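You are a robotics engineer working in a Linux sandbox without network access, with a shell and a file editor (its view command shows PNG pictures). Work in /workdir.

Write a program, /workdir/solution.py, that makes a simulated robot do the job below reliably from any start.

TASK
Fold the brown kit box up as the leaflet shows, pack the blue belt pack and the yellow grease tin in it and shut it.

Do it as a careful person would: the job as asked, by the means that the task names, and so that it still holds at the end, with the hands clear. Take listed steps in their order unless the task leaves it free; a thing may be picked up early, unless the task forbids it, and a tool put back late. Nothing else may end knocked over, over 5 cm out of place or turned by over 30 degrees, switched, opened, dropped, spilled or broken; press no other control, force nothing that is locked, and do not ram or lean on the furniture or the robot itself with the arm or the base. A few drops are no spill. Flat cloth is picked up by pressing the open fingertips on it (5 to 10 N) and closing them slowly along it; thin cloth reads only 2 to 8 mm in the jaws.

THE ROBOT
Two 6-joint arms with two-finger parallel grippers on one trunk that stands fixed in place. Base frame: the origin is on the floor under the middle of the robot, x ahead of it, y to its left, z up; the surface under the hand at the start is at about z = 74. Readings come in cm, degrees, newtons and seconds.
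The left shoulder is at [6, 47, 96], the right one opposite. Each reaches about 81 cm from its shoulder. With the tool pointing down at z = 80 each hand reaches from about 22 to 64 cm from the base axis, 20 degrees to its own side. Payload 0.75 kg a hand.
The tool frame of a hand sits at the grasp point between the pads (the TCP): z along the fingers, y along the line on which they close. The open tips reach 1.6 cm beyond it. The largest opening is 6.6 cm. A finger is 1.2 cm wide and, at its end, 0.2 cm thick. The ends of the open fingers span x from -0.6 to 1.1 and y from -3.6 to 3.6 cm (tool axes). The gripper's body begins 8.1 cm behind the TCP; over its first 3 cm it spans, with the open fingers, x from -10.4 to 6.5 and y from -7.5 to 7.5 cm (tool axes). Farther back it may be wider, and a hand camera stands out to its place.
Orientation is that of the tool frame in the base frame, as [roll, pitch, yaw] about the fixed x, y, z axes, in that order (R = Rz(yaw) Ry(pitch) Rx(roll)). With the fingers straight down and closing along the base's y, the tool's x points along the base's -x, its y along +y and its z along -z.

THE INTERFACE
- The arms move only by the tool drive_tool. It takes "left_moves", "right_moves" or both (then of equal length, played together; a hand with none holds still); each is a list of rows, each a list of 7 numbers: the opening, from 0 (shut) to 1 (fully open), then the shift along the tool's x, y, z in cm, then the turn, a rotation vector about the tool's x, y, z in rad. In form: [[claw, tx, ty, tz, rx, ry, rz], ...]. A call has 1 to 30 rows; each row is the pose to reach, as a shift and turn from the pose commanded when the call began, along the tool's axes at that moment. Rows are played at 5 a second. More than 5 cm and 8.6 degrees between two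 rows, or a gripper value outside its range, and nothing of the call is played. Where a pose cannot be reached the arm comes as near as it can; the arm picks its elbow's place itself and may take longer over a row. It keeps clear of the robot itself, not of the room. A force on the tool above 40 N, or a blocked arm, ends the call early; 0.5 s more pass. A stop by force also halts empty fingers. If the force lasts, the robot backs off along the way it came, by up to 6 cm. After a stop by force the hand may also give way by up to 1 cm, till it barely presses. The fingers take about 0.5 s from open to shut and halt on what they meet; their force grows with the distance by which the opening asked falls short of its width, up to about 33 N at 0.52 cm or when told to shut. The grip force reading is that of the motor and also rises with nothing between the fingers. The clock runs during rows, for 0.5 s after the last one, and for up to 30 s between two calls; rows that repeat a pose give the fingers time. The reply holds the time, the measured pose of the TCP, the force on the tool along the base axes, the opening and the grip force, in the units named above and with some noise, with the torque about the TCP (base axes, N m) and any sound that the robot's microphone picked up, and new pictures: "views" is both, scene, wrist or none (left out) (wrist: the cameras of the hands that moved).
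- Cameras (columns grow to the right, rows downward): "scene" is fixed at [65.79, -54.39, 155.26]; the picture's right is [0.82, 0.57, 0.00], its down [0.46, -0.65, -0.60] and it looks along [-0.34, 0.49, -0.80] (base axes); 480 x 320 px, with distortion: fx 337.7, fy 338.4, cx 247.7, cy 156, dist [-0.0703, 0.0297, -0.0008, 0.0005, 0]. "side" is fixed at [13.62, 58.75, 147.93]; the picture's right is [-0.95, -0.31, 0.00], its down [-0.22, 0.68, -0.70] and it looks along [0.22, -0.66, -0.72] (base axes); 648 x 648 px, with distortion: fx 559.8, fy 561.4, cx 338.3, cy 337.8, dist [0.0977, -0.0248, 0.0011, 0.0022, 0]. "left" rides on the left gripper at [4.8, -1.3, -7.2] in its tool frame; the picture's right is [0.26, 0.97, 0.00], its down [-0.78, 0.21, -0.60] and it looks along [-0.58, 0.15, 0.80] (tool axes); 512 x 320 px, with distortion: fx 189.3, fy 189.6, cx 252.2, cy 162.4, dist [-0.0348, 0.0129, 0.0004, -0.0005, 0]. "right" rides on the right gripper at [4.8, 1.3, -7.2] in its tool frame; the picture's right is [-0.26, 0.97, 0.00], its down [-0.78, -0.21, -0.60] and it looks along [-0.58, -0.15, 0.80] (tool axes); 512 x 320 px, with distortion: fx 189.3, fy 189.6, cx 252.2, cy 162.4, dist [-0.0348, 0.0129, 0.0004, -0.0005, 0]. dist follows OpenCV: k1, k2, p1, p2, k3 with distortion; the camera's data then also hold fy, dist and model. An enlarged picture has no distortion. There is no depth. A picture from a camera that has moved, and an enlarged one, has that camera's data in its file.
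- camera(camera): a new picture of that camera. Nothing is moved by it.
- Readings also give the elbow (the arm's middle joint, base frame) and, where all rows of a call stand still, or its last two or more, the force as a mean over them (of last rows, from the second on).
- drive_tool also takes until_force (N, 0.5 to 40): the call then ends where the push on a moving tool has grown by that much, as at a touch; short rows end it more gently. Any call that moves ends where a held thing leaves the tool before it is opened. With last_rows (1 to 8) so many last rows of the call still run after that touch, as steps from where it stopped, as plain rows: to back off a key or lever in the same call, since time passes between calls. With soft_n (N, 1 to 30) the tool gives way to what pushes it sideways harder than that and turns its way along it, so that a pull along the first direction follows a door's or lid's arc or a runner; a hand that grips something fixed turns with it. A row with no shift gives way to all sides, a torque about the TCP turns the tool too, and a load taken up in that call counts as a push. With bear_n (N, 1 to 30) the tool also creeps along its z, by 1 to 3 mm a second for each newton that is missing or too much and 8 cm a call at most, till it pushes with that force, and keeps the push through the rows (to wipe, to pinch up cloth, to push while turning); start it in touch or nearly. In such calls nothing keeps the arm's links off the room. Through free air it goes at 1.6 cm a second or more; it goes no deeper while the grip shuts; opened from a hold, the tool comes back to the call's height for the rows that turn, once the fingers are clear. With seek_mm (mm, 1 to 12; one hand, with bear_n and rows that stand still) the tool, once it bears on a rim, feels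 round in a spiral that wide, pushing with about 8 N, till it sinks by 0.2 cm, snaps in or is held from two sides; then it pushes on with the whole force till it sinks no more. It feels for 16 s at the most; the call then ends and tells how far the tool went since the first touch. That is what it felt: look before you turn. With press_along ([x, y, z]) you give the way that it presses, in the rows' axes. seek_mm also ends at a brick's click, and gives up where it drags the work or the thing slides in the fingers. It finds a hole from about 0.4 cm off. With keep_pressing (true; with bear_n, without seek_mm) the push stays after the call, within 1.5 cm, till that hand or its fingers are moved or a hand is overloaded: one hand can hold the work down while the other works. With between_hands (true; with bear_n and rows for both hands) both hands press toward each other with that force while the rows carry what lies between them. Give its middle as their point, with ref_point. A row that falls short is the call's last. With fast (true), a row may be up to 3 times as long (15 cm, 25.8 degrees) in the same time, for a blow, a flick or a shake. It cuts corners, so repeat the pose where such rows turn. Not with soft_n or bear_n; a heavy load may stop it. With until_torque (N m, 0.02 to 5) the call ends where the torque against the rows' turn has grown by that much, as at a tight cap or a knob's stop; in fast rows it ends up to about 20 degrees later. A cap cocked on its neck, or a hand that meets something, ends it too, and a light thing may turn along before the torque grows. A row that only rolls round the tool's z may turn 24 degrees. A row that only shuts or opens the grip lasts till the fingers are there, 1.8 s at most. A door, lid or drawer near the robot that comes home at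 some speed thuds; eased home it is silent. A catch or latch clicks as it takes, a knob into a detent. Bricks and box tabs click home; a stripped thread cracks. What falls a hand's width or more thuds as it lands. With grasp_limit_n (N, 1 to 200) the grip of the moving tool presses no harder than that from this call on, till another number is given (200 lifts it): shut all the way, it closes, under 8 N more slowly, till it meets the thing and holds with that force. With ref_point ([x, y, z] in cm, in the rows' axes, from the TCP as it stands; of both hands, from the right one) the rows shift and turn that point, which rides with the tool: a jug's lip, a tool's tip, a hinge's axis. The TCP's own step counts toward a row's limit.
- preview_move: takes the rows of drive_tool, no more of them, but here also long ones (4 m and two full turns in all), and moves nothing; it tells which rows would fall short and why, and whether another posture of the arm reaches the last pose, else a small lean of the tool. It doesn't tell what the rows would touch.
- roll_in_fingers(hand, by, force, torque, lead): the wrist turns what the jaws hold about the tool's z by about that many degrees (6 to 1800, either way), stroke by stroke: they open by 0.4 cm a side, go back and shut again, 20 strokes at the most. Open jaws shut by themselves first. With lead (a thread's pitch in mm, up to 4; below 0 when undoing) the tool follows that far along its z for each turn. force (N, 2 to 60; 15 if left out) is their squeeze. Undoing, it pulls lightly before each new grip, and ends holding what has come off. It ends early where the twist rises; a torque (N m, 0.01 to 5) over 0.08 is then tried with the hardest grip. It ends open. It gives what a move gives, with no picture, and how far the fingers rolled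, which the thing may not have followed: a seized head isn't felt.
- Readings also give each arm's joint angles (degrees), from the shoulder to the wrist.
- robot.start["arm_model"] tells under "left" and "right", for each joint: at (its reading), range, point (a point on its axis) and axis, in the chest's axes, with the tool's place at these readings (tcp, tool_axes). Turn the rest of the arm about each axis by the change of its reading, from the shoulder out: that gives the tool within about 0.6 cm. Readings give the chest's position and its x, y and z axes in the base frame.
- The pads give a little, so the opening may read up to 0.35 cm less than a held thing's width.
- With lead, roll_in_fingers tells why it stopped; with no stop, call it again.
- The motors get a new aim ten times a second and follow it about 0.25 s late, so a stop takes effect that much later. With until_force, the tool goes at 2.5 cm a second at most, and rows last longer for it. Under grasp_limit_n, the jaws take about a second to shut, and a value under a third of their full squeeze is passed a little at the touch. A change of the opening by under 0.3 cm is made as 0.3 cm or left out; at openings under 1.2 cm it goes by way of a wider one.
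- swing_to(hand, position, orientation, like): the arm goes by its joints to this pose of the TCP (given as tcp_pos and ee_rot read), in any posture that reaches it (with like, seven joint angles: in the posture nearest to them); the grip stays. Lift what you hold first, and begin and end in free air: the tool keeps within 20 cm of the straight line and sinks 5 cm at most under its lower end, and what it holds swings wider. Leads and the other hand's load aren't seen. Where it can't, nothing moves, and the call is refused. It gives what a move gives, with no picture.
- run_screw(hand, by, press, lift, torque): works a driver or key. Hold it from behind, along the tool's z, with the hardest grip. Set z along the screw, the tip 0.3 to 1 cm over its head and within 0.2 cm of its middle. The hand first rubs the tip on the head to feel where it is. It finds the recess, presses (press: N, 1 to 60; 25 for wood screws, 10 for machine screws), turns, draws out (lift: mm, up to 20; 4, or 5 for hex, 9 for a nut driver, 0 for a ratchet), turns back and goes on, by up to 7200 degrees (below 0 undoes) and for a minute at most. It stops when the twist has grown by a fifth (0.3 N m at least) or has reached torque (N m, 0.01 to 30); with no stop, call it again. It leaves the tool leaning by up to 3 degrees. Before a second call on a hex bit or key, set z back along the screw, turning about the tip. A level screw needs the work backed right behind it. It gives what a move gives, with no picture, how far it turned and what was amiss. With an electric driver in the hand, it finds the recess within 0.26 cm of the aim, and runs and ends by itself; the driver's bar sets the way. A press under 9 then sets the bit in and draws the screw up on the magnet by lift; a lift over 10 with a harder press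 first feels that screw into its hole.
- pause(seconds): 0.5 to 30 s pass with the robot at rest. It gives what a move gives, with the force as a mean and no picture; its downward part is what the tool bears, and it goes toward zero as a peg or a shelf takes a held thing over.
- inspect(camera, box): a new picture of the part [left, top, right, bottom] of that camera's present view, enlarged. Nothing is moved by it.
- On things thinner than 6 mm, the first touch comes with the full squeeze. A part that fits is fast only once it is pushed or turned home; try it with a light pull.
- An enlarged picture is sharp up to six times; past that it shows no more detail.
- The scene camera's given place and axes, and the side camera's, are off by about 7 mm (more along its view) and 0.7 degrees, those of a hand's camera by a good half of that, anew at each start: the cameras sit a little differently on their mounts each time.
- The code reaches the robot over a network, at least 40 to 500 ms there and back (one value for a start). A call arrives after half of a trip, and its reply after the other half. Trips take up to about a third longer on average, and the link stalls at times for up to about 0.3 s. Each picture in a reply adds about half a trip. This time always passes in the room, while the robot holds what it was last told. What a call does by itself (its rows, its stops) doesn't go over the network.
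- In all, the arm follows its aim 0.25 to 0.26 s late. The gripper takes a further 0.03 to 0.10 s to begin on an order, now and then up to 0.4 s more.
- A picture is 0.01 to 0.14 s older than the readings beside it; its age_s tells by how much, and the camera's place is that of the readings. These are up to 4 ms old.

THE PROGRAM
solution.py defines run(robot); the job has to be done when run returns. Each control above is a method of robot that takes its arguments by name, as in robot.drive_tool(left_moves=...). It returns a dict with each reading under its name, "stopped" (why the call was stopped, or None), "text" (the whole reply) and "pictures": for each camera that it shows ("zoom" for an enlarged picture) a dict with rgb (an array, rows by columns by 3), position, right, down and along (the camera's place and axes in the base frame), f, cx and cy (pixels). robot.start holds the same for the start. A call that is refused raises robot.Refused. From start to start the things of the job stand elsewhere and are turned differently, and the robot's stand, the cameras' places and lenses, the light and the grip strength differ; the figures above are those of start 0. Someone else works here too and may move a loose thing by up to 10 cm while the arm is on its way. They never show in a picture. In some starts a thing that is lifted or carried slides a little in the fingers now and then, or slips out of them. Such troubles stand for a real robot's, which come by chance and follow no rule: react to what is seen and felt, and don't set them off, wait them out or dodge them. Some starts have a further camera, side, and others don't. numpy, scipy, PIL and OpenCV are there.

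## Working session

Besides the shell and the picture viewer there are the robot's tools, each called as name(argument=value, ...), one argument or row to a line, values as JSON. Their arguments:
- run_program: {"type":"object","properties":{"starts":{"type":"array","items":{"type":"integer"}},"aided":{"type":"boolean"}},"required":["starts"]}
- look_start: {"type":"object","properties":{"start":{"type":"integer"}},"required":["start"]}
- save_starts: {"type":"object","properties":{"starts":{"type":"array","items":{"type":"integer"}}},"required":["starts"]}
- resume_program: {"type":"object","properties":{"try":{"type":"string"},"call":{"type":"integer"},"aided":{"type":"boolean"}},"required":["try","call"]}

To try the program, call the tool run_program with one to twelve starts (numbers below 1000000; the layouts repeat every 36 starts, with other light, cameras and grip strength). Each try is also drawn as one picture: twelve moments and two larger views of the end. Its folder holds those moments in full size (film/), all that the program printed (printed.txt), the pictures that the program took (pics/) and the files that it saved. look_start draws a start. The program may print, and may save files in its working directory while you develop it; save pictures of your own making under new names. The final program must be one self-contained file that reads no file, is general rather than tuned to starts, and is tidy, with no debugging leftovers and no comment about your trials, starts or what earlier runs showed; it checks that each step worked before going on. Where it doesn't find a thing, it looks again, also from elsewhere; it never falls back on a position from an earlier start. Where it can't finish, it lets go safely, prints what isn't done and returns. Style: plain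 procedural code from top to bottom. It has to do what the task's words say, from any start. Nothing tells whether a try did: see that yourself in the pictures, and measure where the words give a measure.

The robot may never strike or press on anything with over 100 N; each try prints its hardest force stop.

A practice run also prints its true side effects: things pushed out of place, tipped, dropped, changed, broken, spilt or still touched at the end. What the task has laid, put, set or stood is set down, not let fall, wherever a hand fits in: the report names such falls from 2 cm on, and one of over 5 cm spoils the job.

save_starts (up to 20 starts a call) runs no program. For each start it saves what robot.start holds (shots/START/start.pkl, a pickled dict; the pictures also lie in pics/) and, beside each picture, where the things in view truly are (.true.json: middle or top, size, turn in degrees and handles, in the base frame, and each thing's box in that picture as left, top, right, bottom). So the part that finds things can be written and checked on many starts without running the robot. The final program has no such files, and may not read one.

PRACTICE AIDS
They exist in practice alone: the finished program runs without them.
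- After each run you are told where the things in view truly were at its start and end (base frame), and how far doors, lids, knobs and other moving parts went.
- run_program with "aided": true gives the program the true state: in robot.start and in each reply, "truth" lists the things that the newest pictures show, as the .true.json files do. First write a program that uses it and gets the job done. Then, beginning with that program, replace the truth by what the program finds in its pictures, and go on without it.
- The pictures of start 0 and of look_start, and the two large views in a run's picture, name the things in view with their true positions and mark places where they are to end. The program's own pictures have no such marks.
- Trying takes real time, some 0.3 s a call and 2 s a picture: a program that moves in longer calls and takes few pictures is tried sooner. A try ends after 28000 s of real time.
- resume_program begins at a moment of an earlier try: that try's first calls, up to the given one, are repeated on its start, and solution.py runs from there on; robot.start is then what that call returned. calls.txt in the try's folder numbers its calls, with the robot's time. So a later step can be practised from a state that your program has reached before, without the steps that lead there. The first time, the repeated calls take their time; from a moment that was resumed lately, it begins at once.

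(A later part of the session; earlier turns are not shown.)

```bash
cd /workdir; cat dev/devlib.py dev/collect1.py; cat dev/e27.py; cat dev/t9.py
```

```text
import pickle, time
np.set_printoptions(precision=2, suppress=True, linewidth=200)
LOG=[]
def log(*a):
    with open('log.txt','a') as f: print(*a,file=f)
TR={}
KEY={'left side':('side',-1),'right side':('side',1),'left front ear':('ear',-1,-1),'right front ear':('ear',1,-1),'left back ear':('ear',-1,1),'right back ear':('ear',1,1),'front wall':'front','wall top':'top','inner wall':'inner','back wall':'back','lid':'lid','left lid wing':('wing',-1),'right lid wing':('wing',1),'lid flap':'flap'}
SH={'left side':'LS','right side':'RS','left front ear':'LF','right front ear':'RF','left back ear':'LB','right back ear':'RB','front wall':'FW','wall top':'WT','inner wall':'IW','back wall':'BW','lid':'LID','left lid wing':'LW','right lid wing':'RW','lid flap':'FL'}
def upd(r=None):
    r=r or now.reading
    for t in r.get('truth',[]): TR[t['name'].replace('brown kit box ','')]=t
    return [t['name'].replace('brown kit box ','') for t in r.get('truth',[])]
def ang(tag=''):
    names=upd()
    if not names: return
    b=TR['brown kit box']
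    log('  T',tag,b['centre'],b['yaw'],b['tilt'],' '.join(f"{s}={TR[n]['now']:.0f}"+('' if n in names else '?') for n,s in SH.items() if n in TR and abs(TR[n]['now'])>0.6))
def truebox():
    upd(); b=TR['brown kit box']; c=vec(*b['centre'][:2]); yaw=np.radians(b['yaw'])
    num=0;den=0
    pl=placements({KEY[n]:TR[n]['now'] if n in TR else 0 for n in KEY})
    for n in ('left side','right side','front wall','back wall','lid','inner wall'):
        if n in upd():
            R,t=pl[KEY[n]]; m=rot_z(yaw)@(R@PANELS[KEY[n]].pivot+t); d=vec(*TR[n]['pivot'][:2])-c
            num+=m[0]*d[1]-m[1]*d[0]; den+=m[:2]@m[:2]
    return vec(*c,yaw+(num/den if den>150 else 0))
def show(tag,hand,side=0):
    r=now.reading; arm=now.arm[hand]; p,R=forward(hand,arm.q); want=p+R@(TIP+vec(0,side*r[hand+'_gripper_width']/2,0))
    log(tag,hand[0],'want',in_box(want),'is',in_box(tip_at(hand,side)),'dq',np.degrees(true_joints(hand)-arm.q).round(1),'F',np.round(vec(*r.get(hand+'_mean force',r[hand+'_force']))@box_axes()[0]),'w',r[hand+'_gripper_width'],r['stopped'] or '')
def zoom(cam,P,rad):
    if cam not in now.fixed: now.fixed[cam]=now.robot.camera(camera=cam)['pictures'][cam]
    c=now.fixed[cam]; p,R=given_pose(c); u=project(c,(P-p)@R); w=c['f']*rad/np.linalg.norm(P-p)
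    H,W=c['rgb'].shape[:2]; a=W/H
    return now.robot.inspect(camera=cam,box=[int(v) for v in (max(0,u[0]-w*a),max(0,u[1]-w),min(W,u[0]+w*a),min(H,u[1]+w))])
def begin(robot):
    now.robot=robot; now.reading=robot.start
    now.fixed={k:v for k,v in robot.start.get('pictures',{}).items() if k in('scene','side')}
    now.arm={h:SimpleNamespace(offset=np.zeros(6),grip=1.0,hold=None) for h in HANDS}
    now.angles={n:0.0 for n in PANELS}
    for h in HANDS: take_over(h)
OFF={25:{'left':[0.9,0.37,-0.49,-3.18,0.51,3.35],'right':[0.58,-0.19,0.13,0.29,-1.25,1.31]},8:{'left':[-1.32,-0.23,-0.34,3.13,1.46,-1.07],'right':[-0.34,-0.45,0.73,1.23,-1.01,-3.72]}}
def cheat(s):
    for h in HANDS:
        now.arm[h].offset=np.radians(OFF[s][h]); now.arm[h].q=true_joints(h)
_play=play
def play(paths,*a,**kw):
    if a: log('   (resumed after slip stop)')
    ok=_play(paths,*a,**kw); r=now.reading
    for h in paths:
        a=now.arm[h]; q=read_joints(h)
        LOG.append(dict(h=h,t=r['time'],cmd=inverse(h,*a.commanded,q),q=q,F=r[h+'_force'],T=r[h+'_ft_torque'],mean=r.get(h+'_mean force'),drift=a.drift.copy(),push=a.push.copy(),want=a.q-a.offset))
    if not ok: log('STOPPED',r['stopped'],r['text'][:300])
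    return ok
def dump(): pickle.dump(LOG,open('data.pkl','wb'))
def sync():
    now.box=truebox()
    for n,k in KEY.items():
        if n in TR: now.angles[k]=TR[n]['now']
    for n in ('blue belt pack','yellow grease tin'):
        if n in TR and 'centre' in TR[n]: now.things[n]=SimpleNamespace(centre=vec(*TR[n]['centre']),yaw=np.radians(TR[n]['yaw']),size=vec(*TR[n]['size']))
def told(plan):
    log('plan',plan.hand,'cost',round(plan.cost,2),'gap',round(plan.gap,1),'first',plan.stops[0].tip,'z',plan.stops[0].R[:,2],'x',plan.stops[0].R[:,0],'hold',plan.hold.tip,plan.hold.R[:,2])
def doit(plan,chunk=2,pics=(),pace=.6,go=True):
    h=plan.hand
    if go: told(plan); sync(); approach(h,plan.stops[0],above=0.1)
    for i in range(0,len(plan.stops),chunk):
        follow(h,plan.stops[i:i+chunk],pace,rest=0); upd(); s=plan.stops[min(i+chunk,len(plan.stops))-1]
        upd(); log(' ',i,'want',s.tip,'off',in_box(tip_at(h,s.side))-s.tip,'w',now.reading[h+'_gripper_width'],[l for l in now.reading['text'].split('\n') if 'click' in l or 'sound' in l or 'hear' in l],angs())
        if i in pics: zoom('scene',world(0,0,3),16)
    sync(); ang('done')
def angs():
    return ' '.join(f"{s}={TR[n]['now']:.0f}" for n,s in SH.items() if n in TR and abs(TR[n]['now'])>0.9)
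def run(robot):
    begin(robot); cheat(25); now.things={}
    for n,v in globals().get('INIT',{}).items(): TR[n]={'now':v}
    sync(); log(now.box)
    now.leaflet=SimpleNamespace(foot=vec(63,0,74),axes=np.column_stack([vec(0,-1,0),vec(.34,0,.94),vec(-.94,0,.34)]))
    try: exp()
    finally: dump()
def tipzoom(h,side,w=45):
    c=now.robot.start['pictures'][h] if 'pictures' in now.robot.start and h in now.robot.start['pictures'] else None
    u=(252+side*0+ (85 if side>0 else -75)+(-0 if h=='left' else 0),0)
    pos=vec(4.81,1.3*SIGN[h],-7.22); sg=-SIGN[h]
    A=np.column_stack([[0.2565*sg,0.9666,0],[-0.7753,0.2059*sg,-0.5971],[-0.5772,0.153*sg,0.8022]])
    u=project(c,(TIP+vec(0,side*3.3,0)-pos)@A)
    return now.robot.inspect(camera=h,box=[int(u[0]-w),int(u[1]-w*.625),int(u[0]+w),int(u[1]+w*.625)])
import pickle,time
def run(robot):
    now.robot=robot; now.reading=robot.start; now.clicks=0
    now.arm={h:SimpleNamespace(offset=np.zeros(6),hold=None) for h in HANDS}
    now.angles={n:0.0 for n in PANELS}; now.things=[]; now.leaflet=None; now.box=vec(40,0,0)
    t0=time.time()
    for h in HANDS: take_over(h)
    data=[]
    def shot(h):
        r=robot.camera(camera=h); data.append(dict(cam=h,pic=r['pictures'][h],q={k:read_joints(k) for k in HANDS},w={k:jaws(k) for k in HANDS},truth=r.get('truth'),keys=list(r)))
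    for h in HANDS: travel(h,rest_joints(h,30,40,106),1)
    shot('scene')
    for h in HANDS:
        s=SIGN[h]
        for p,tilt,head,spin in (((28,-20*s,110),0,0,0),((30,-16*s,108),35,0,0),((34,-8*s,110),15,50*s,0),((36,-26*s,110),10,0,-40*s)):
            R=rot_z(np.radians(head))@rot_y(-np.radians(tilt))@rot_z(-np.radians(head))@DOWN@rot_z(np.radians(spin))
            q=inverse(h,vec(*p),R); print(h,np.degrees(q).round(),joint_cost(q))
            travel(h,q,1,rest=2); shot(h)
        travel(h,rest_joints(h,30,40,106),1)
    pickle.dump(data,open('data.pkl','wb')); print('real',t0,time.time()-t0,time.process_time())
INIT={'left side':89,'right side':89,'left front ear':90,'right front ear':90,'left back ear':84,'right back ear':85,'wall top':90,'inner wall':90,'front wall':90,'left lid wing':89,'right lid wing':93}
def exp():
    for h in HANDS:
        p,R=forward(h,now.arm[h].q); play({h:line(h,[(p+UP*2,R,now.arm[h].grip)])})
    P=[p for p in LID_PLACES if p[1]>18]
    prise('flap',prise_ways('flap',(0,-3,3)),P,top=60)
    doit(set_up(crease_ways('flap',(0,-3,3,-5,5),130),P),chunk=20)
    for k in HANDS: retire(k)
    log('MARK',now.reading['time'])
    RH=hold_front(); side=lift1(); at,R=lift2(side,RH); tuck(at,R,RH)
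exec(open('dev/t8.py').read().split("if __name__")[0])
for out in pickle.load(open('v/cal.pkl','rb')):
 for h in HANDS:
  O=[o for o in out if o[0]==h]
  def res(y,raw=False):
        r=[]
        for _,q,dr,x,n,rs,H,cam,_ in O:
            p,R=forward(h,q); t=weight_torques(h,q); dq=y[:6]
            pt,Rt=forward(h,q+np.radians(dq)); Rm=turn(np.radians(y[9:12]))
            pp=pt+Rt@(cam+y[6:9]-Rm@cam); RR=Rt@Rm
            e=np.r_[x[:3]-(pp-p),x[3:]-np.degrees(rotvec_of(RR@R.T))]
            C=np.linalg.inv(H)*1.0+np.diag([.05]*3+[.15]*3)**2
            if raw:
                _,_,pts,ax=links(h,q); J=np.vstack([np.radians(np.cross(ax,p-pts)).T,ax.T])
                dj=np.linalg.solve(J.T@np.linalg.inv(C)@J+np.eye(6)/1.0,J.T@np.linalg.inv(C)@e)
                print(n,'%.2f'%rs,e[:3],e[3:].round(1),'dj',dj.round(1),'G',t[3:],'dr',dr[3:].round().astype(int),np.degrees(q).round().astype(int))
            r.append(np.linalg.solve(np.linalg.cholesky(C),e))
        return np.r_[np.ravel(r),y[:6]/2,y[6:9]/0.3,y[9:12]/0.4]
  r=least_squares(res,np.zeros(12),loss='soft_l1'); print(h,r.x,'rms',r.fun.std())
  if len(O)==22: res(r.x,True)
```

```bash
cd /workdir; cat dev/t8.py; cat dev/summ.py; python3 dev/summ.py | head -40; ls shots/0 shots/0/pics; cat shots/0/pics/*scene.true.json | head -c 3500
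```

```text
import glob
for f in sorted(glob.glob('src/[a-d]_*.py')): exec(open(f).read())
exec(open('dev/devlib.py').read())
def fit(cam,p0,R0,piv):
    im=cam['rgb'].astype(np.float32); br=cv2.GaussianBlur(im[...,0]-im[...,2],(0,0),0.7); lum=im.max(2)
    B,O=box_axes(); P=O+(RIM_POINT+UP*CARD/2)@B.T; N=RIM_OUT@B.T; T=np.cross(N,UP)
    def pix(x,P):
        R=turn(np.radians(x[3:])); return project(cam,(P-(piv+R@(p0-piv)+x[:3]))@(R@R0))
    x=np.zeros(6)
    for rad in (22,14,10,6,4,3,2):
        u=pix(x,P); t=pix(x,P+T*.05)-u; n=np.column_stack([t[:,1],-t[:,0]]); n/=np.linalg.norm(n,axis=1)[:,None]+1e-9
        o=((pix(x,P+N*.3)-u)*n).sum(1); n*=np.sign(o)[:,None]
        ok=(u[:,0]>3)&(u[:,0]<508)&(u[:,1]>3)&(u[:,1]<316)&((P-p0)@R0[:,2]>3)
        slit=((np.abs(np.abs(RIM_POINT[:,0])-9.4)<.2)&(np.abs(RIM_OUT[:,0])>.9))|(RIM_PANEL==0)
        ok&=~slit|(np.abs(o)>2.5)&(rad<8)
        s=np.arange(-rad-1,rad+1.01,0.5); pr=sample(br,u[:,None]+n[:,None]*s[None,:,None])
        g=pr[:,:-4]-pr[:,4:]; k=g.argmax(1); i=np.arange(len(k)); ok&=g[i,k]>8
        km=np.clip(k,1,g.shape[1]-2); off=0.5*(g[i,km-1]-g[i,km+1])/(g[i,km-1]-2*g[i,km]+g[i,km+1]-1e-6)
        e=u+n*(s[2:-2][k]+0.5*np.clip(off,-1,1))[:,None]
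        ok&=(sample(lum,e+n*6)>45)|slit
        r=least_squares(lambda y: np.r_[((pix(y,P[ok])-e[ok])*n[ok]).sum(1),y[:3]/1,y[3:]/4],x,loss='cauchy',f_scale=max(0.4,rad/5)); x=r.x
    return x,ok.sum(),np.median(np.abs(r.fun[:-6])),r.jac.T@r.jac
if __name__=='__main__':
  allout=[]
  now.box,data=pickle.load(open('runs/009_start25/data.pkl','rb'))
  sets=[(now.box,data)]
  L=pickle.load(open('runs/007_start8/log.pkl','rb')); d2=[]
  for h,p,R,r,pics in L:
      if h in pics: now.reading=r; d2.append((h,read_joints(h),np.zeros(6),pics[h]))
  sets.append((vec(42.3,4.6,np.arctan2(44.9-37.7,33.7+11.5)),d2))
  for now.box,data in sets:
    out=[]
    for h,q,dr,cam in data:
        p,R=forward(h,q); p0,R0=given_pose(cam); x,n,res,H=fit(cam,p0,R0,p)
        out.append((h,q,dr,x,n,res,H,R.T@(p0-p),R.T@R0))
    allout.append(out)
  pickle.dump(allout,open('v/cal.pkl','wb'))
  for h in HANDS: print(h,np.mean([o[7] for o in allout[0] if o[0]==h],0),np.mean([o[8] for o in allout[0] if o[0]==h],0).T.round(4).tolist())
import json,glob,pickle,sys,os
import numpy as np, cv2
def truth(s):
    T={}
    for f in glob.glob(f'shots/{s}/pics/*.true.json'):
        for t in json.load(open(f))['things']: T[t['name']]=t
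    return T
if __name__=='__main__':
  for s in range(36):
    if not os.path.exists(f'shots/{s}'): continue
    T=truth(s); d=pickle.load(open(f'shots/{s}/start.pkl','rb'))
    o=f'{s:2d} '
    for n in ['brown kit box','blue belt pack','yellow grease tin']:
        t=T.get(n); o+= f"{t['centre']} {t['size']} {t['yaw']} | " if t else 'none | '
    print(o, list(d['pictures']), [n for n in T if not n.startswith(('brown','blue','yellow'))])
 0 [44.4, 8.2, 74.1] [18.3, 15.3, 0.3] 176.0 | [38.4, -34.8, 75.0] [10.0, 4.8, 2.0] -54.0 | [24.2, -13.8, 75.0] [4.7, 4.7, 2.0] -62.0 |  ['scene', 'right', 'left', 'side'] []
 1 [39.8, 12.0, 74.1] [18.3, 15.3, 0.3] 7.0 | [23.9, -25.6, 75.0] [10.0, 4.8, 2.0] 13.0 | [43.2, -13.0, 75.0] [4.7, 4.7, 2.0] -49.0 |  ['scene', 'right', 'left', 'side'] []
 2 [26.0, 0.8, 74.1] [18.3, 15.3, 0.3] 20.0 | [38.1, -39.3, 75.0] [10.0, 4.8, 2.0] -76.0 | [33.4, -27.2, 75.0] [4.7, 4.7, 2.0] 11.0 |  ['scene', 'right', 'left', 'side'] ['calculator']
 3 [39.1, 1.7, 74.1] [18.3, 15.3, 0.3] 22.0 | [39.9, -28.1, 75.0] [10.0, 4.8, 2.0] -62.0 | [59.2, -22.9, 75.0] [4.7, 4.7, 2.0] 170.0 |  ['scene', 'right', 'left', 'side'] []
 4 [36.3, 4.1, 74.1] [18.3, 15.3, 0.3] -33.0 | [29.4, -39.8, 75.0] [10.0, 4.8, 2.0] -84.0 | [50.6, -37.5, 75.0] [4.7, 4.7, 2.0] -98.0 |  ['scene', 'right', 'left', 'side'] []
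 5 [32.2, -1.6, 74.1] [18.3, 15.3, 0.3] -26.0 | [29.7, -28.6, 75.0] [10.0, 4.8, 2.0] 138.0 | [43.1, -32.1, 75.0] [4.7, 4.7, 2.0] 33.0 |  ['scene', 'right', 'left', 'side'] []
 6 [39.1, 18.6, 74.1] [18.3, 15.3, 0.3] 6.0 | [31.9, -28.1, 75.0] [10.0, 4.8, 2.0] 122.0 | [45.1, -15.0, 75.0] [4.7, 4.7, 2.0] 48.0 |  ['scene', 'right', 'left', 'side'] []
 7 [35.5, 13.8, 74.1] [18.3, 15.3, 0.3] -154.0 | [31.6, -36.7, 75.0] [10.0, 4.8, 2.0] -64.0 | [40.2, -25.7, 75.0] [4.7, 4.7, 2.0] -74.0 |  ['scene', 'right', 'left', 'side'] []
 8 [42.3, 4.6, 74.1] [18.3, 15.3, 0.3] 9.0 | [31.3, -27.8, 75.0] [10.0, 4.8, 2.0] -57.0 | [44.2, -32.5, 75.0] [4.7, 4.7, 2.0] -87.0 |  ['scene', 'right', 'left', 'side'] []
 9 [35.9, 12.3, 74.1] [18.3, 15.3, 0.3] 47.0 | [51.9, -17.9, 75.0] [10.0, 4.8, 2.0] 48.0 | [59.2, -9.0, 75.0] [4.7, 4.7, 2.0] 153.0 |  ['scene', 'right', 'left', 'side'] []
10 [38.6, 17.4, 74.1] [18.3, 15.3, 0.3] -6.0 | [40.3, -25.4, 75.0] [10.0, 4.8, 2.0] -156.0 | [37.3, -9.1, 75.0] [4.7, 4.7, 2.0] 170.0 |  ['scene', 'right', 'left', 'side'] []
11 [28.1, 11.2, 74.1] [18.3, 15.3, 0.3] 14.0 | [51.6, -0.9, 75.0] [10.0, 4.8, 2.0] -88.0 | [54.1, 21.7, 75.0] [4.7, 4.7, 2.0] -114.0 |  ['scene', 'right', 'left', 'side'] ['leaflet']
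12 [33.9, 6.6, 74.1] [18.3, 15.3, 0.3] -30.0 | [44.7, -22.5, 75.0] [10.0, 4.8, 2.0] -167.0 | [23.1, -31.5, 75.0] [4.7, 4.7, 2.0] 97.0 |  ['scene', 'right', 'left', 'side'] []
13 [34.2, 7.4, 74.1] [18.3, 15.3, 0.3] 34.0 | [26.3, -26.6, 75.0] [10.0, 4.8, 2.0] -145.0 | [45.3, -15.8, 75.0] [4.7, 4.7, 2.0] -74.0 |  ['scene', 'right', 'left', 'side'] []
14 [37.6, 9.8, 74.1] [18.3, 15.3, 0.3] -19.0 | [41.8, -18.4, 75.0] [10.0, 4.8, 2.0] 74.0 | [26.6, -21.6, 75.0] [4.7, 4.7, 2.0] 164.0 |  ['scene', 'right', 'left', 'side'] []
15 [43.2, 4.9, 74.1] [18.3, 15.3, 0.3] -3.0 | [52.7, -20.1, 75.0] [10.0, 4.8, 2.0] -176.0 | [50.7, -30.9, 75.0] [4.7, 4.7, 2.0] -117.0 |  ['scene', 'right', 'left', 'side'] []
16 [44.9, 4.2, 74.1] [18.3, 15.3, 0.3] -4.0 | [34.8, -30.3, 75.0] [10.0, 4.8, 2.0] -5.0 | [51.9, -39.9, 75.0] [4.7, 4.7, 2.0] -64.0 |  ['scene', 'right', 'left', 'side'] []
17 [32.6, 4.0, 74.1] [18.3, 15.3, 0.3] 17.0 | [42.5, -27.1, 75.0] [10.0, 4.8, 2.0] 36.0 | [25.8, -24.6, 75.0] [4.7, 4.7, 2.0] 34.0 |  ['scene', 'right', 'left', 'side'] ['calculator']
18 [33.6, 12.9, 74.1] [18.3, 15.3, 0.3] 31.0 | [56.6, -14.5, 75.0] [10.0, 4.8, 2.0] 172.0 | [58.0, 6.9, 75.0] [4.7, 4.7, 2.0] -154.0 |  ['scene', 'right', 'left', 'side'] ['leaflet']
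19 [37.8, 4.9, 74.1] [18.3, 15.3, 0.3] -9.0 | [33.6, -28.1, 75.0] [10.0, 4.8, 2.0] 93.0 | [45.0, -22.9, 75.0] [4.7, 4.7, 2.0] -48.0 |  ['scene', 'right', 'left', 'side'] ['leaflet']
20 [40.8, 4.3, 74.1] [18.3, 15.3, 0.3] -29.0 | [38.6, -22.1, 75.0] [10.0, 4.8, 2.0] -156.0 | [50.8, -35.7, 75.0] [4.7, 4.7, 2.0] 73.0 |  ['scene', 'right', 'left', 'side'] []
21 [44.0, -1.0, 74.1] [18.3, 15.3, 0.3] 17.0 | [26.8, -40.3, 75.0] [10.0, 4.8, 2.0] 162.0 | [37.9, -25.3, 75.0] [4.7, 4.7, 2.0] 99.0 |  ['scene', 'right', 'left', 'side'] []
22 [32.1, 0.4, 74.1] [18.3, 15.3, 0.3] -10.0 | [28.0, -29.4, 75.0] [10.0, 4.8, 2.0] 70.0 | [52.3, -18.4, 75.0] [4.7, 4.7, 2.0] 13.0 |  ['scene', 'right', 'left', 'side'] []
23 [36.5, 3.2, 74.1] [18.3, 15.3, 0.3] 11.0 | [40.3, -35.9, 75.0] [10.0, 4.8, 2.0] 58.0 | [55.9, -21.4, 75.0] [4.7, 4.7, 2.0] -32.0 |  ['scene', 'right', 'left', 'side'] []
24 [36.1, 1.1, 74.1] [18.3, 15.3, 0.3] -33.0 | [42.5, -27.4, 75.0] [10.0, 4.8, 2.0] -16.0 | [26.3, -27.2, 75.0] [4.7, 4.7, 2.0] -48.0 |  ['scene', 'right', 'left', 'side'] []
25 [39.1, 0.1, 74.1] [18.3, 15.3, 0.3] 5.0 | [40.2, -23.3, 75.0] [10.0, 4.8, 2.0] -13.0 | [42.7, -32.7, 75.0] [4.7, 4.7, 2.0] 32.0 |  ['scene', 'right', 'left', 'side'] []
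26 [43.1, 9.0, 74.1] [18.3, 15.3, 0.3] -33.0 | [61.0, -28.3, 75.0] [10.0, 4.8, 2.0] -174.0 | [58.7, -8.8, 75.0] [4.7, 4.7, 2.0] 162.0 |  ['scene', 'right', 'left', 'side'] []
27 [31.3, 17.6, 74.1] [18.3, 15.3, 0.3] 56.0 | [54.1, -18.8, 75.0] [10.0, 4.8, 2.0] -51.0 | [50.7, -5.8, 75.0] [4.7, 4.7, 2.0] -143.0 |  ['scene', 'right', 'left', 'side'] []
28 [39.4, 16.9, 74.1] [18.3, 15.3, 0.3] -175.0 | [39.7, -25.0, 75.0] [10.0, 4.8, 2.0] 94.0 | [47.9, -22.4, 75.0] [4.7, 4.7, 2.0] -57.0 |  ['scene', 'right', 'left', 'side'] []
29 [35.3, 11.1, 74.1] [18.3, 15.3, 0.3] 45.0 | [34.9, -20.7, 75.0] [10.0, 4.8, 2.0] -135.0 | [29.0, -33.2, 75.0] [4.7, 4.7, 2.0] 97.0 |  ['scene', 'right', 'left', 'side'] []
30 [43.8, 2.5, 74.1] [18.3, 15.3, 0.3] -1.0 | [48.7, -26.1, 75.0] [10.0, 4.8, 2.0] -175.0 | [23.3, -26.2, 75.0] [4.7, 4.7, 2.0] 32.0 |  ['scene', 'right', 'left', 'side'] []
31 [40.7, -1.3, 74.1] [18.3, 15.3, 0.3] -21.0 | [45.2, -30.8, 75.0] [10.0, 4.8, 2.0] 81.0 | [55.7, -16.7, 75.0] [4.7, 4.7, 2.0] 0.0 |  ['scene', 'right', 'left', 'side'] []
32 [34.8, 1.3, 74.1] [18.3, 15.3, 0.3] 15.0 | [35.4, -36.8, 75.0] [10.0, 4.8, 2.0] 112.0 | [40.2, -22.2, 75.0] [4.7, 4.7, 2.0] 121.0 |  ['scene', 'right', 'left', 'side'] []
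33 [44.4, 13.8, 74.1] [18.3, 15.3, 0.3] 6.0 | [49.1, -22.9, 75.0] [10.0, 4.8, 2.0] 117.0 | [61.5, -8.6, 75.0] [4.7, 4.7, 2.0] -140.0 |  ['scene', 'right', 'left', 'side'] []
34 [45.9, 2.6, 74.1] [18.3, 15.3, 0.3] 0.0 | [34.1, -30.1, 75.0] [10.0, 4.8, 2.0] -52.0 | [47.3, -26.0, 75.0] [4.7, 4.7, 2.0] 177.0 |  ['scene', 'right', 'left', 'side'] []
35 [40.9, 0.8, 74.1] [18.3, 15.3, 0.3] 10.0 | [34.5, -34.8, 75.0] [10.0, 4.8, 2.0] -49.0 | [22.1, -21.3, 75.0] [4.7, 4.7, 2.0] 154.0 |  ['scene', 'right', 'left', 'side'] []
shots/0:
pics
start.pkl

shots/0/pics:
000_left.json
000_left.png
000_left.true.json
000_right.json
000_right.png
000_right.true.json
000_scene.json
000_scene.png
000_scene.true.json
000_side.json
000_side.png
000_side.true.json
{"time_s": 0.0, "things": [{"name": "brown kit box", "centre": [44.4, 8.2, 74.1], "size": [18.3, 15.3, 0.3], "yaw": 176.0, "tilt": 0, "foot_top_z": [74.0, 74.3], "box": [268, 128, 345, 189]}, {"name": "blue belt pack", "centre": [38.4, -34.8, 75.0], "size": [10.0, 4.8, 2.0], "yaw": -54.0, "tilt": 0, "foot_top_z": [74.0, 76.0], "box": [190, 235, 213, 276]}, {"name": "brown kit box inside", "top": [44.4, 8.1, 74.3], "size": [15.6, 11.6], "yaw": 176.0}, {"name": "yellow grease tin", "centre": [24.2, -13.8, 75.0], "size": [4.7, 4.7, 2.0], "yaw": -62.0, "tilt": 0, "foot_top_z": [74.0, 76.0], "box": [202, 163, 219, 179]}, {"name": "brown kit box right side", "centre": [32.6, 9.1, 74.1], "moves": "turns", "axis": [0.07, 1.0, 0.0], "pivot": [35.3, 8.9, 74.1], "now": -0.0, "shut_open": [90.0, 0.0], "box": [255, 121, 296, 156]}, {"name": "brown kit box right front ear", "centre": [33.4, 19.3, 74.1], "handles": [[33.9, 21.5, 74.1]], "moves": "turns", "axis": [1.0, -0.07, 0.0], "pivot": [33.1, 16.4, 74.1], "now": -0.0, "shut_open": [90.0, 0.0], "box":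 [283, 113, 305, 128]}, {"name": "brown kit box right back ear", "centre": [31.9, -1.2, 74.1], "handles": [[32.2, -3.5, 74.1]], "moves": "turns", "axis": [-1.0, 0.07, 0.0], "pivot": [32.0, 1.8, 74.1], "now": 0.0, "shut_open": [90.0, 0.0], "box": [246, 147, 267, 168]}, {"name": "brown kit box front wall", "centre": [45.1, 18.5, 74.1], "moves": "turns", "axis": [1.0, -0.07, 0.0], "pivot": [45.0, 15.9, 74.1], "now": -0.0, "shut_open": [90.0, 0.0], "box": [297, 119, 354, 156]}, {"name": "brown kit box wall top", "centre": [45.4, 21.5, 74.1], "moves": "turns", "axis": [1.0, -0.07, 0.0], "pivot": [45.3, 21.1, 74.1], "now": -0.0, "shut_open": [90.0, 0.0], "box": [306, 118, 354, 145]}, {"name": "brown kit box back wall", "centre": [43.7, -2.1, 74.1], "moves": "turns", "axis": [-1.0, 0.07, 0.0], "pivot": [43.9, 0.6, 74.1], "now": -0.0, "shut_open": [90.0, 0.0], "box": [257, 157, 319, 202]}, {"name": "brown kit box inner wall", "centre": [45.6, 24.4, 74.1], "handles": [[45.7, 26.2, 74.1]], "moves": "turns", "axis": [1.0, -0.07, 0.0], "pivot": [45.4, 21.8, 74.1], "now": -0.0, "shut_open": [90.0, 0.0], "box": [308, 111, 360, 144]}, {"name": "brown kit box lid flap", "centre": [42.3, -21.2, 74.1], "handles": [[42.2, -22.7, 74.1]], "moves": "turns", "axis": [-1.0, 0.07, 0.0], "pivot": [42.5, -19.0, 74.1], "now": 0.0, "shut_open": [90.0, 0.0], "box": [220, 201, 276, 247]}, {"name": "brown kit box left side", "centre": [56.2, 7.4, 74.1], "moves": "turns", "axis": [-0.07, -1.0, 0.0], "pivot": [53.5, 7.6, 74.1], "now": -0.0, "shut_open": [90.0, 0.0], "box": [320, 157, 360, 198]}, {"name": "brown kit box right lid wing", "centre": [32.3, -11.4, 74.1], "handles": [[30.5, -12.6, 74.1]], "moves": "turns", "axis": [0.07, 1.0, 0.0], "pivot": [34.3, -11.2, 74.1], "now": 0.0, "shut_open": [90.0,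 0.0], "box": [221, 168, 257, 199]}, {"name": "brown kit box left front ear", "centre": [56.9, 17.6, 74.1], "handles": [[56.0, 19.9, 74.1]], "moves": "turns", "axis": [1.0, -0.07, 0.0], "pivot": [56.8, 14.7, 74.1], "now": -0.0, "shut_open": [90.0, 0.0], "box": [346, 146, 366, 165]}, {"name": "brown kit box lid", "centre": [43.0, -11.9, 74.1], "moves": "turns", "axis": [-1.0, 0.07, 0.0], "pivot": [43.5, -4.7, 74.1], "now": 0.0, "shut_open": [90.0, 0.0], "box": [227, 168, 308, 237]}]}
```

```bash
cd /workdir; cat > dev/t15.py <<'E'
import pickle,numpy as np,cv2,sys
rows=[]
for s in sys.argv[1:]:
    D=pickle.load(open(f'runs/044_start{s}/data.pkl','rb'))
    ims=[cv2.resize(d['pic']['rgb'],(512,320)) for d in D]
    print([d['cam'] for d in D],D[1]['keys'],list(D[1]['pic']))
    g=np.vstack([np.hstack(ims[i:i+3]) for i in (0,3,6)])
    cv2.imwrite(f'v/s{s}.png',g[...,::-1])
E
python3 dev/t15.py 2 3 9 14 18 28
```

```text
['scene', 'left', 'left', 'left', 'left', 'right', 'right', 'right', 'right'] ['stopped', 'text', 'taken', 'truth', 'pictures'] ['position', 'right', 'down', 'along', 'f', 'cx', 'cy', 'fy', 'dist', 'model', 'age_s', 'rgb']
['scene', 'left', 'left', 'left', 'left', 'right', 'right', 'right', 'right'] ['stopped', 'text', 'taken', 'truth', 'pictures'] ['position', 'right', 'down', 'along', 'f', 'cx', 'cy', 'fy', 'dist', 'model', 'age_s', 'rgb']
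['scene', 'left', 'left', 'left', 'left', 'right', 'right', 'right', 'right'] ['stopped', 'text', 'taken', 'truth', 'pictures'] ['position', 'right', 'down', 'along', 'f', 'cx', 'cy', 'fy', 'dist', 'model', 'age_s', 'rgb']
['scene', 'left', 'left', 'left', 'left', 'right', 'right', 'right', 'right'] ['stopped', 'text', 'taken', 'truth', 'pictures'] ['position', 'right', 'down', 'along', 'f', 'cx', 'cy', 'fy', 'dist', 'model', 'age_s', 'rgb']
['scene', 'left', 'left', 'left', 'left', 'right', 'right', 'right', 'right'] ['stopped', 'text', 'taken', 'truth', 'pictures'] ['position', 'right', 'down', 'along', 'f', 'cx', 'cy', 'fy', 'dist', 'model', 'age_s', 'rgb']
['scene', 'left', 'left', 'left', 'left', 'right', 'right', 'right', 'right'] ['stopped', 'text', 'taken', 'truth', 'pictures'] ['position', 'right', 'down', 'along', 'f', 'cx', 'cy', 'fy', 'dist', 'model', 'age_s', 'rgb']
```

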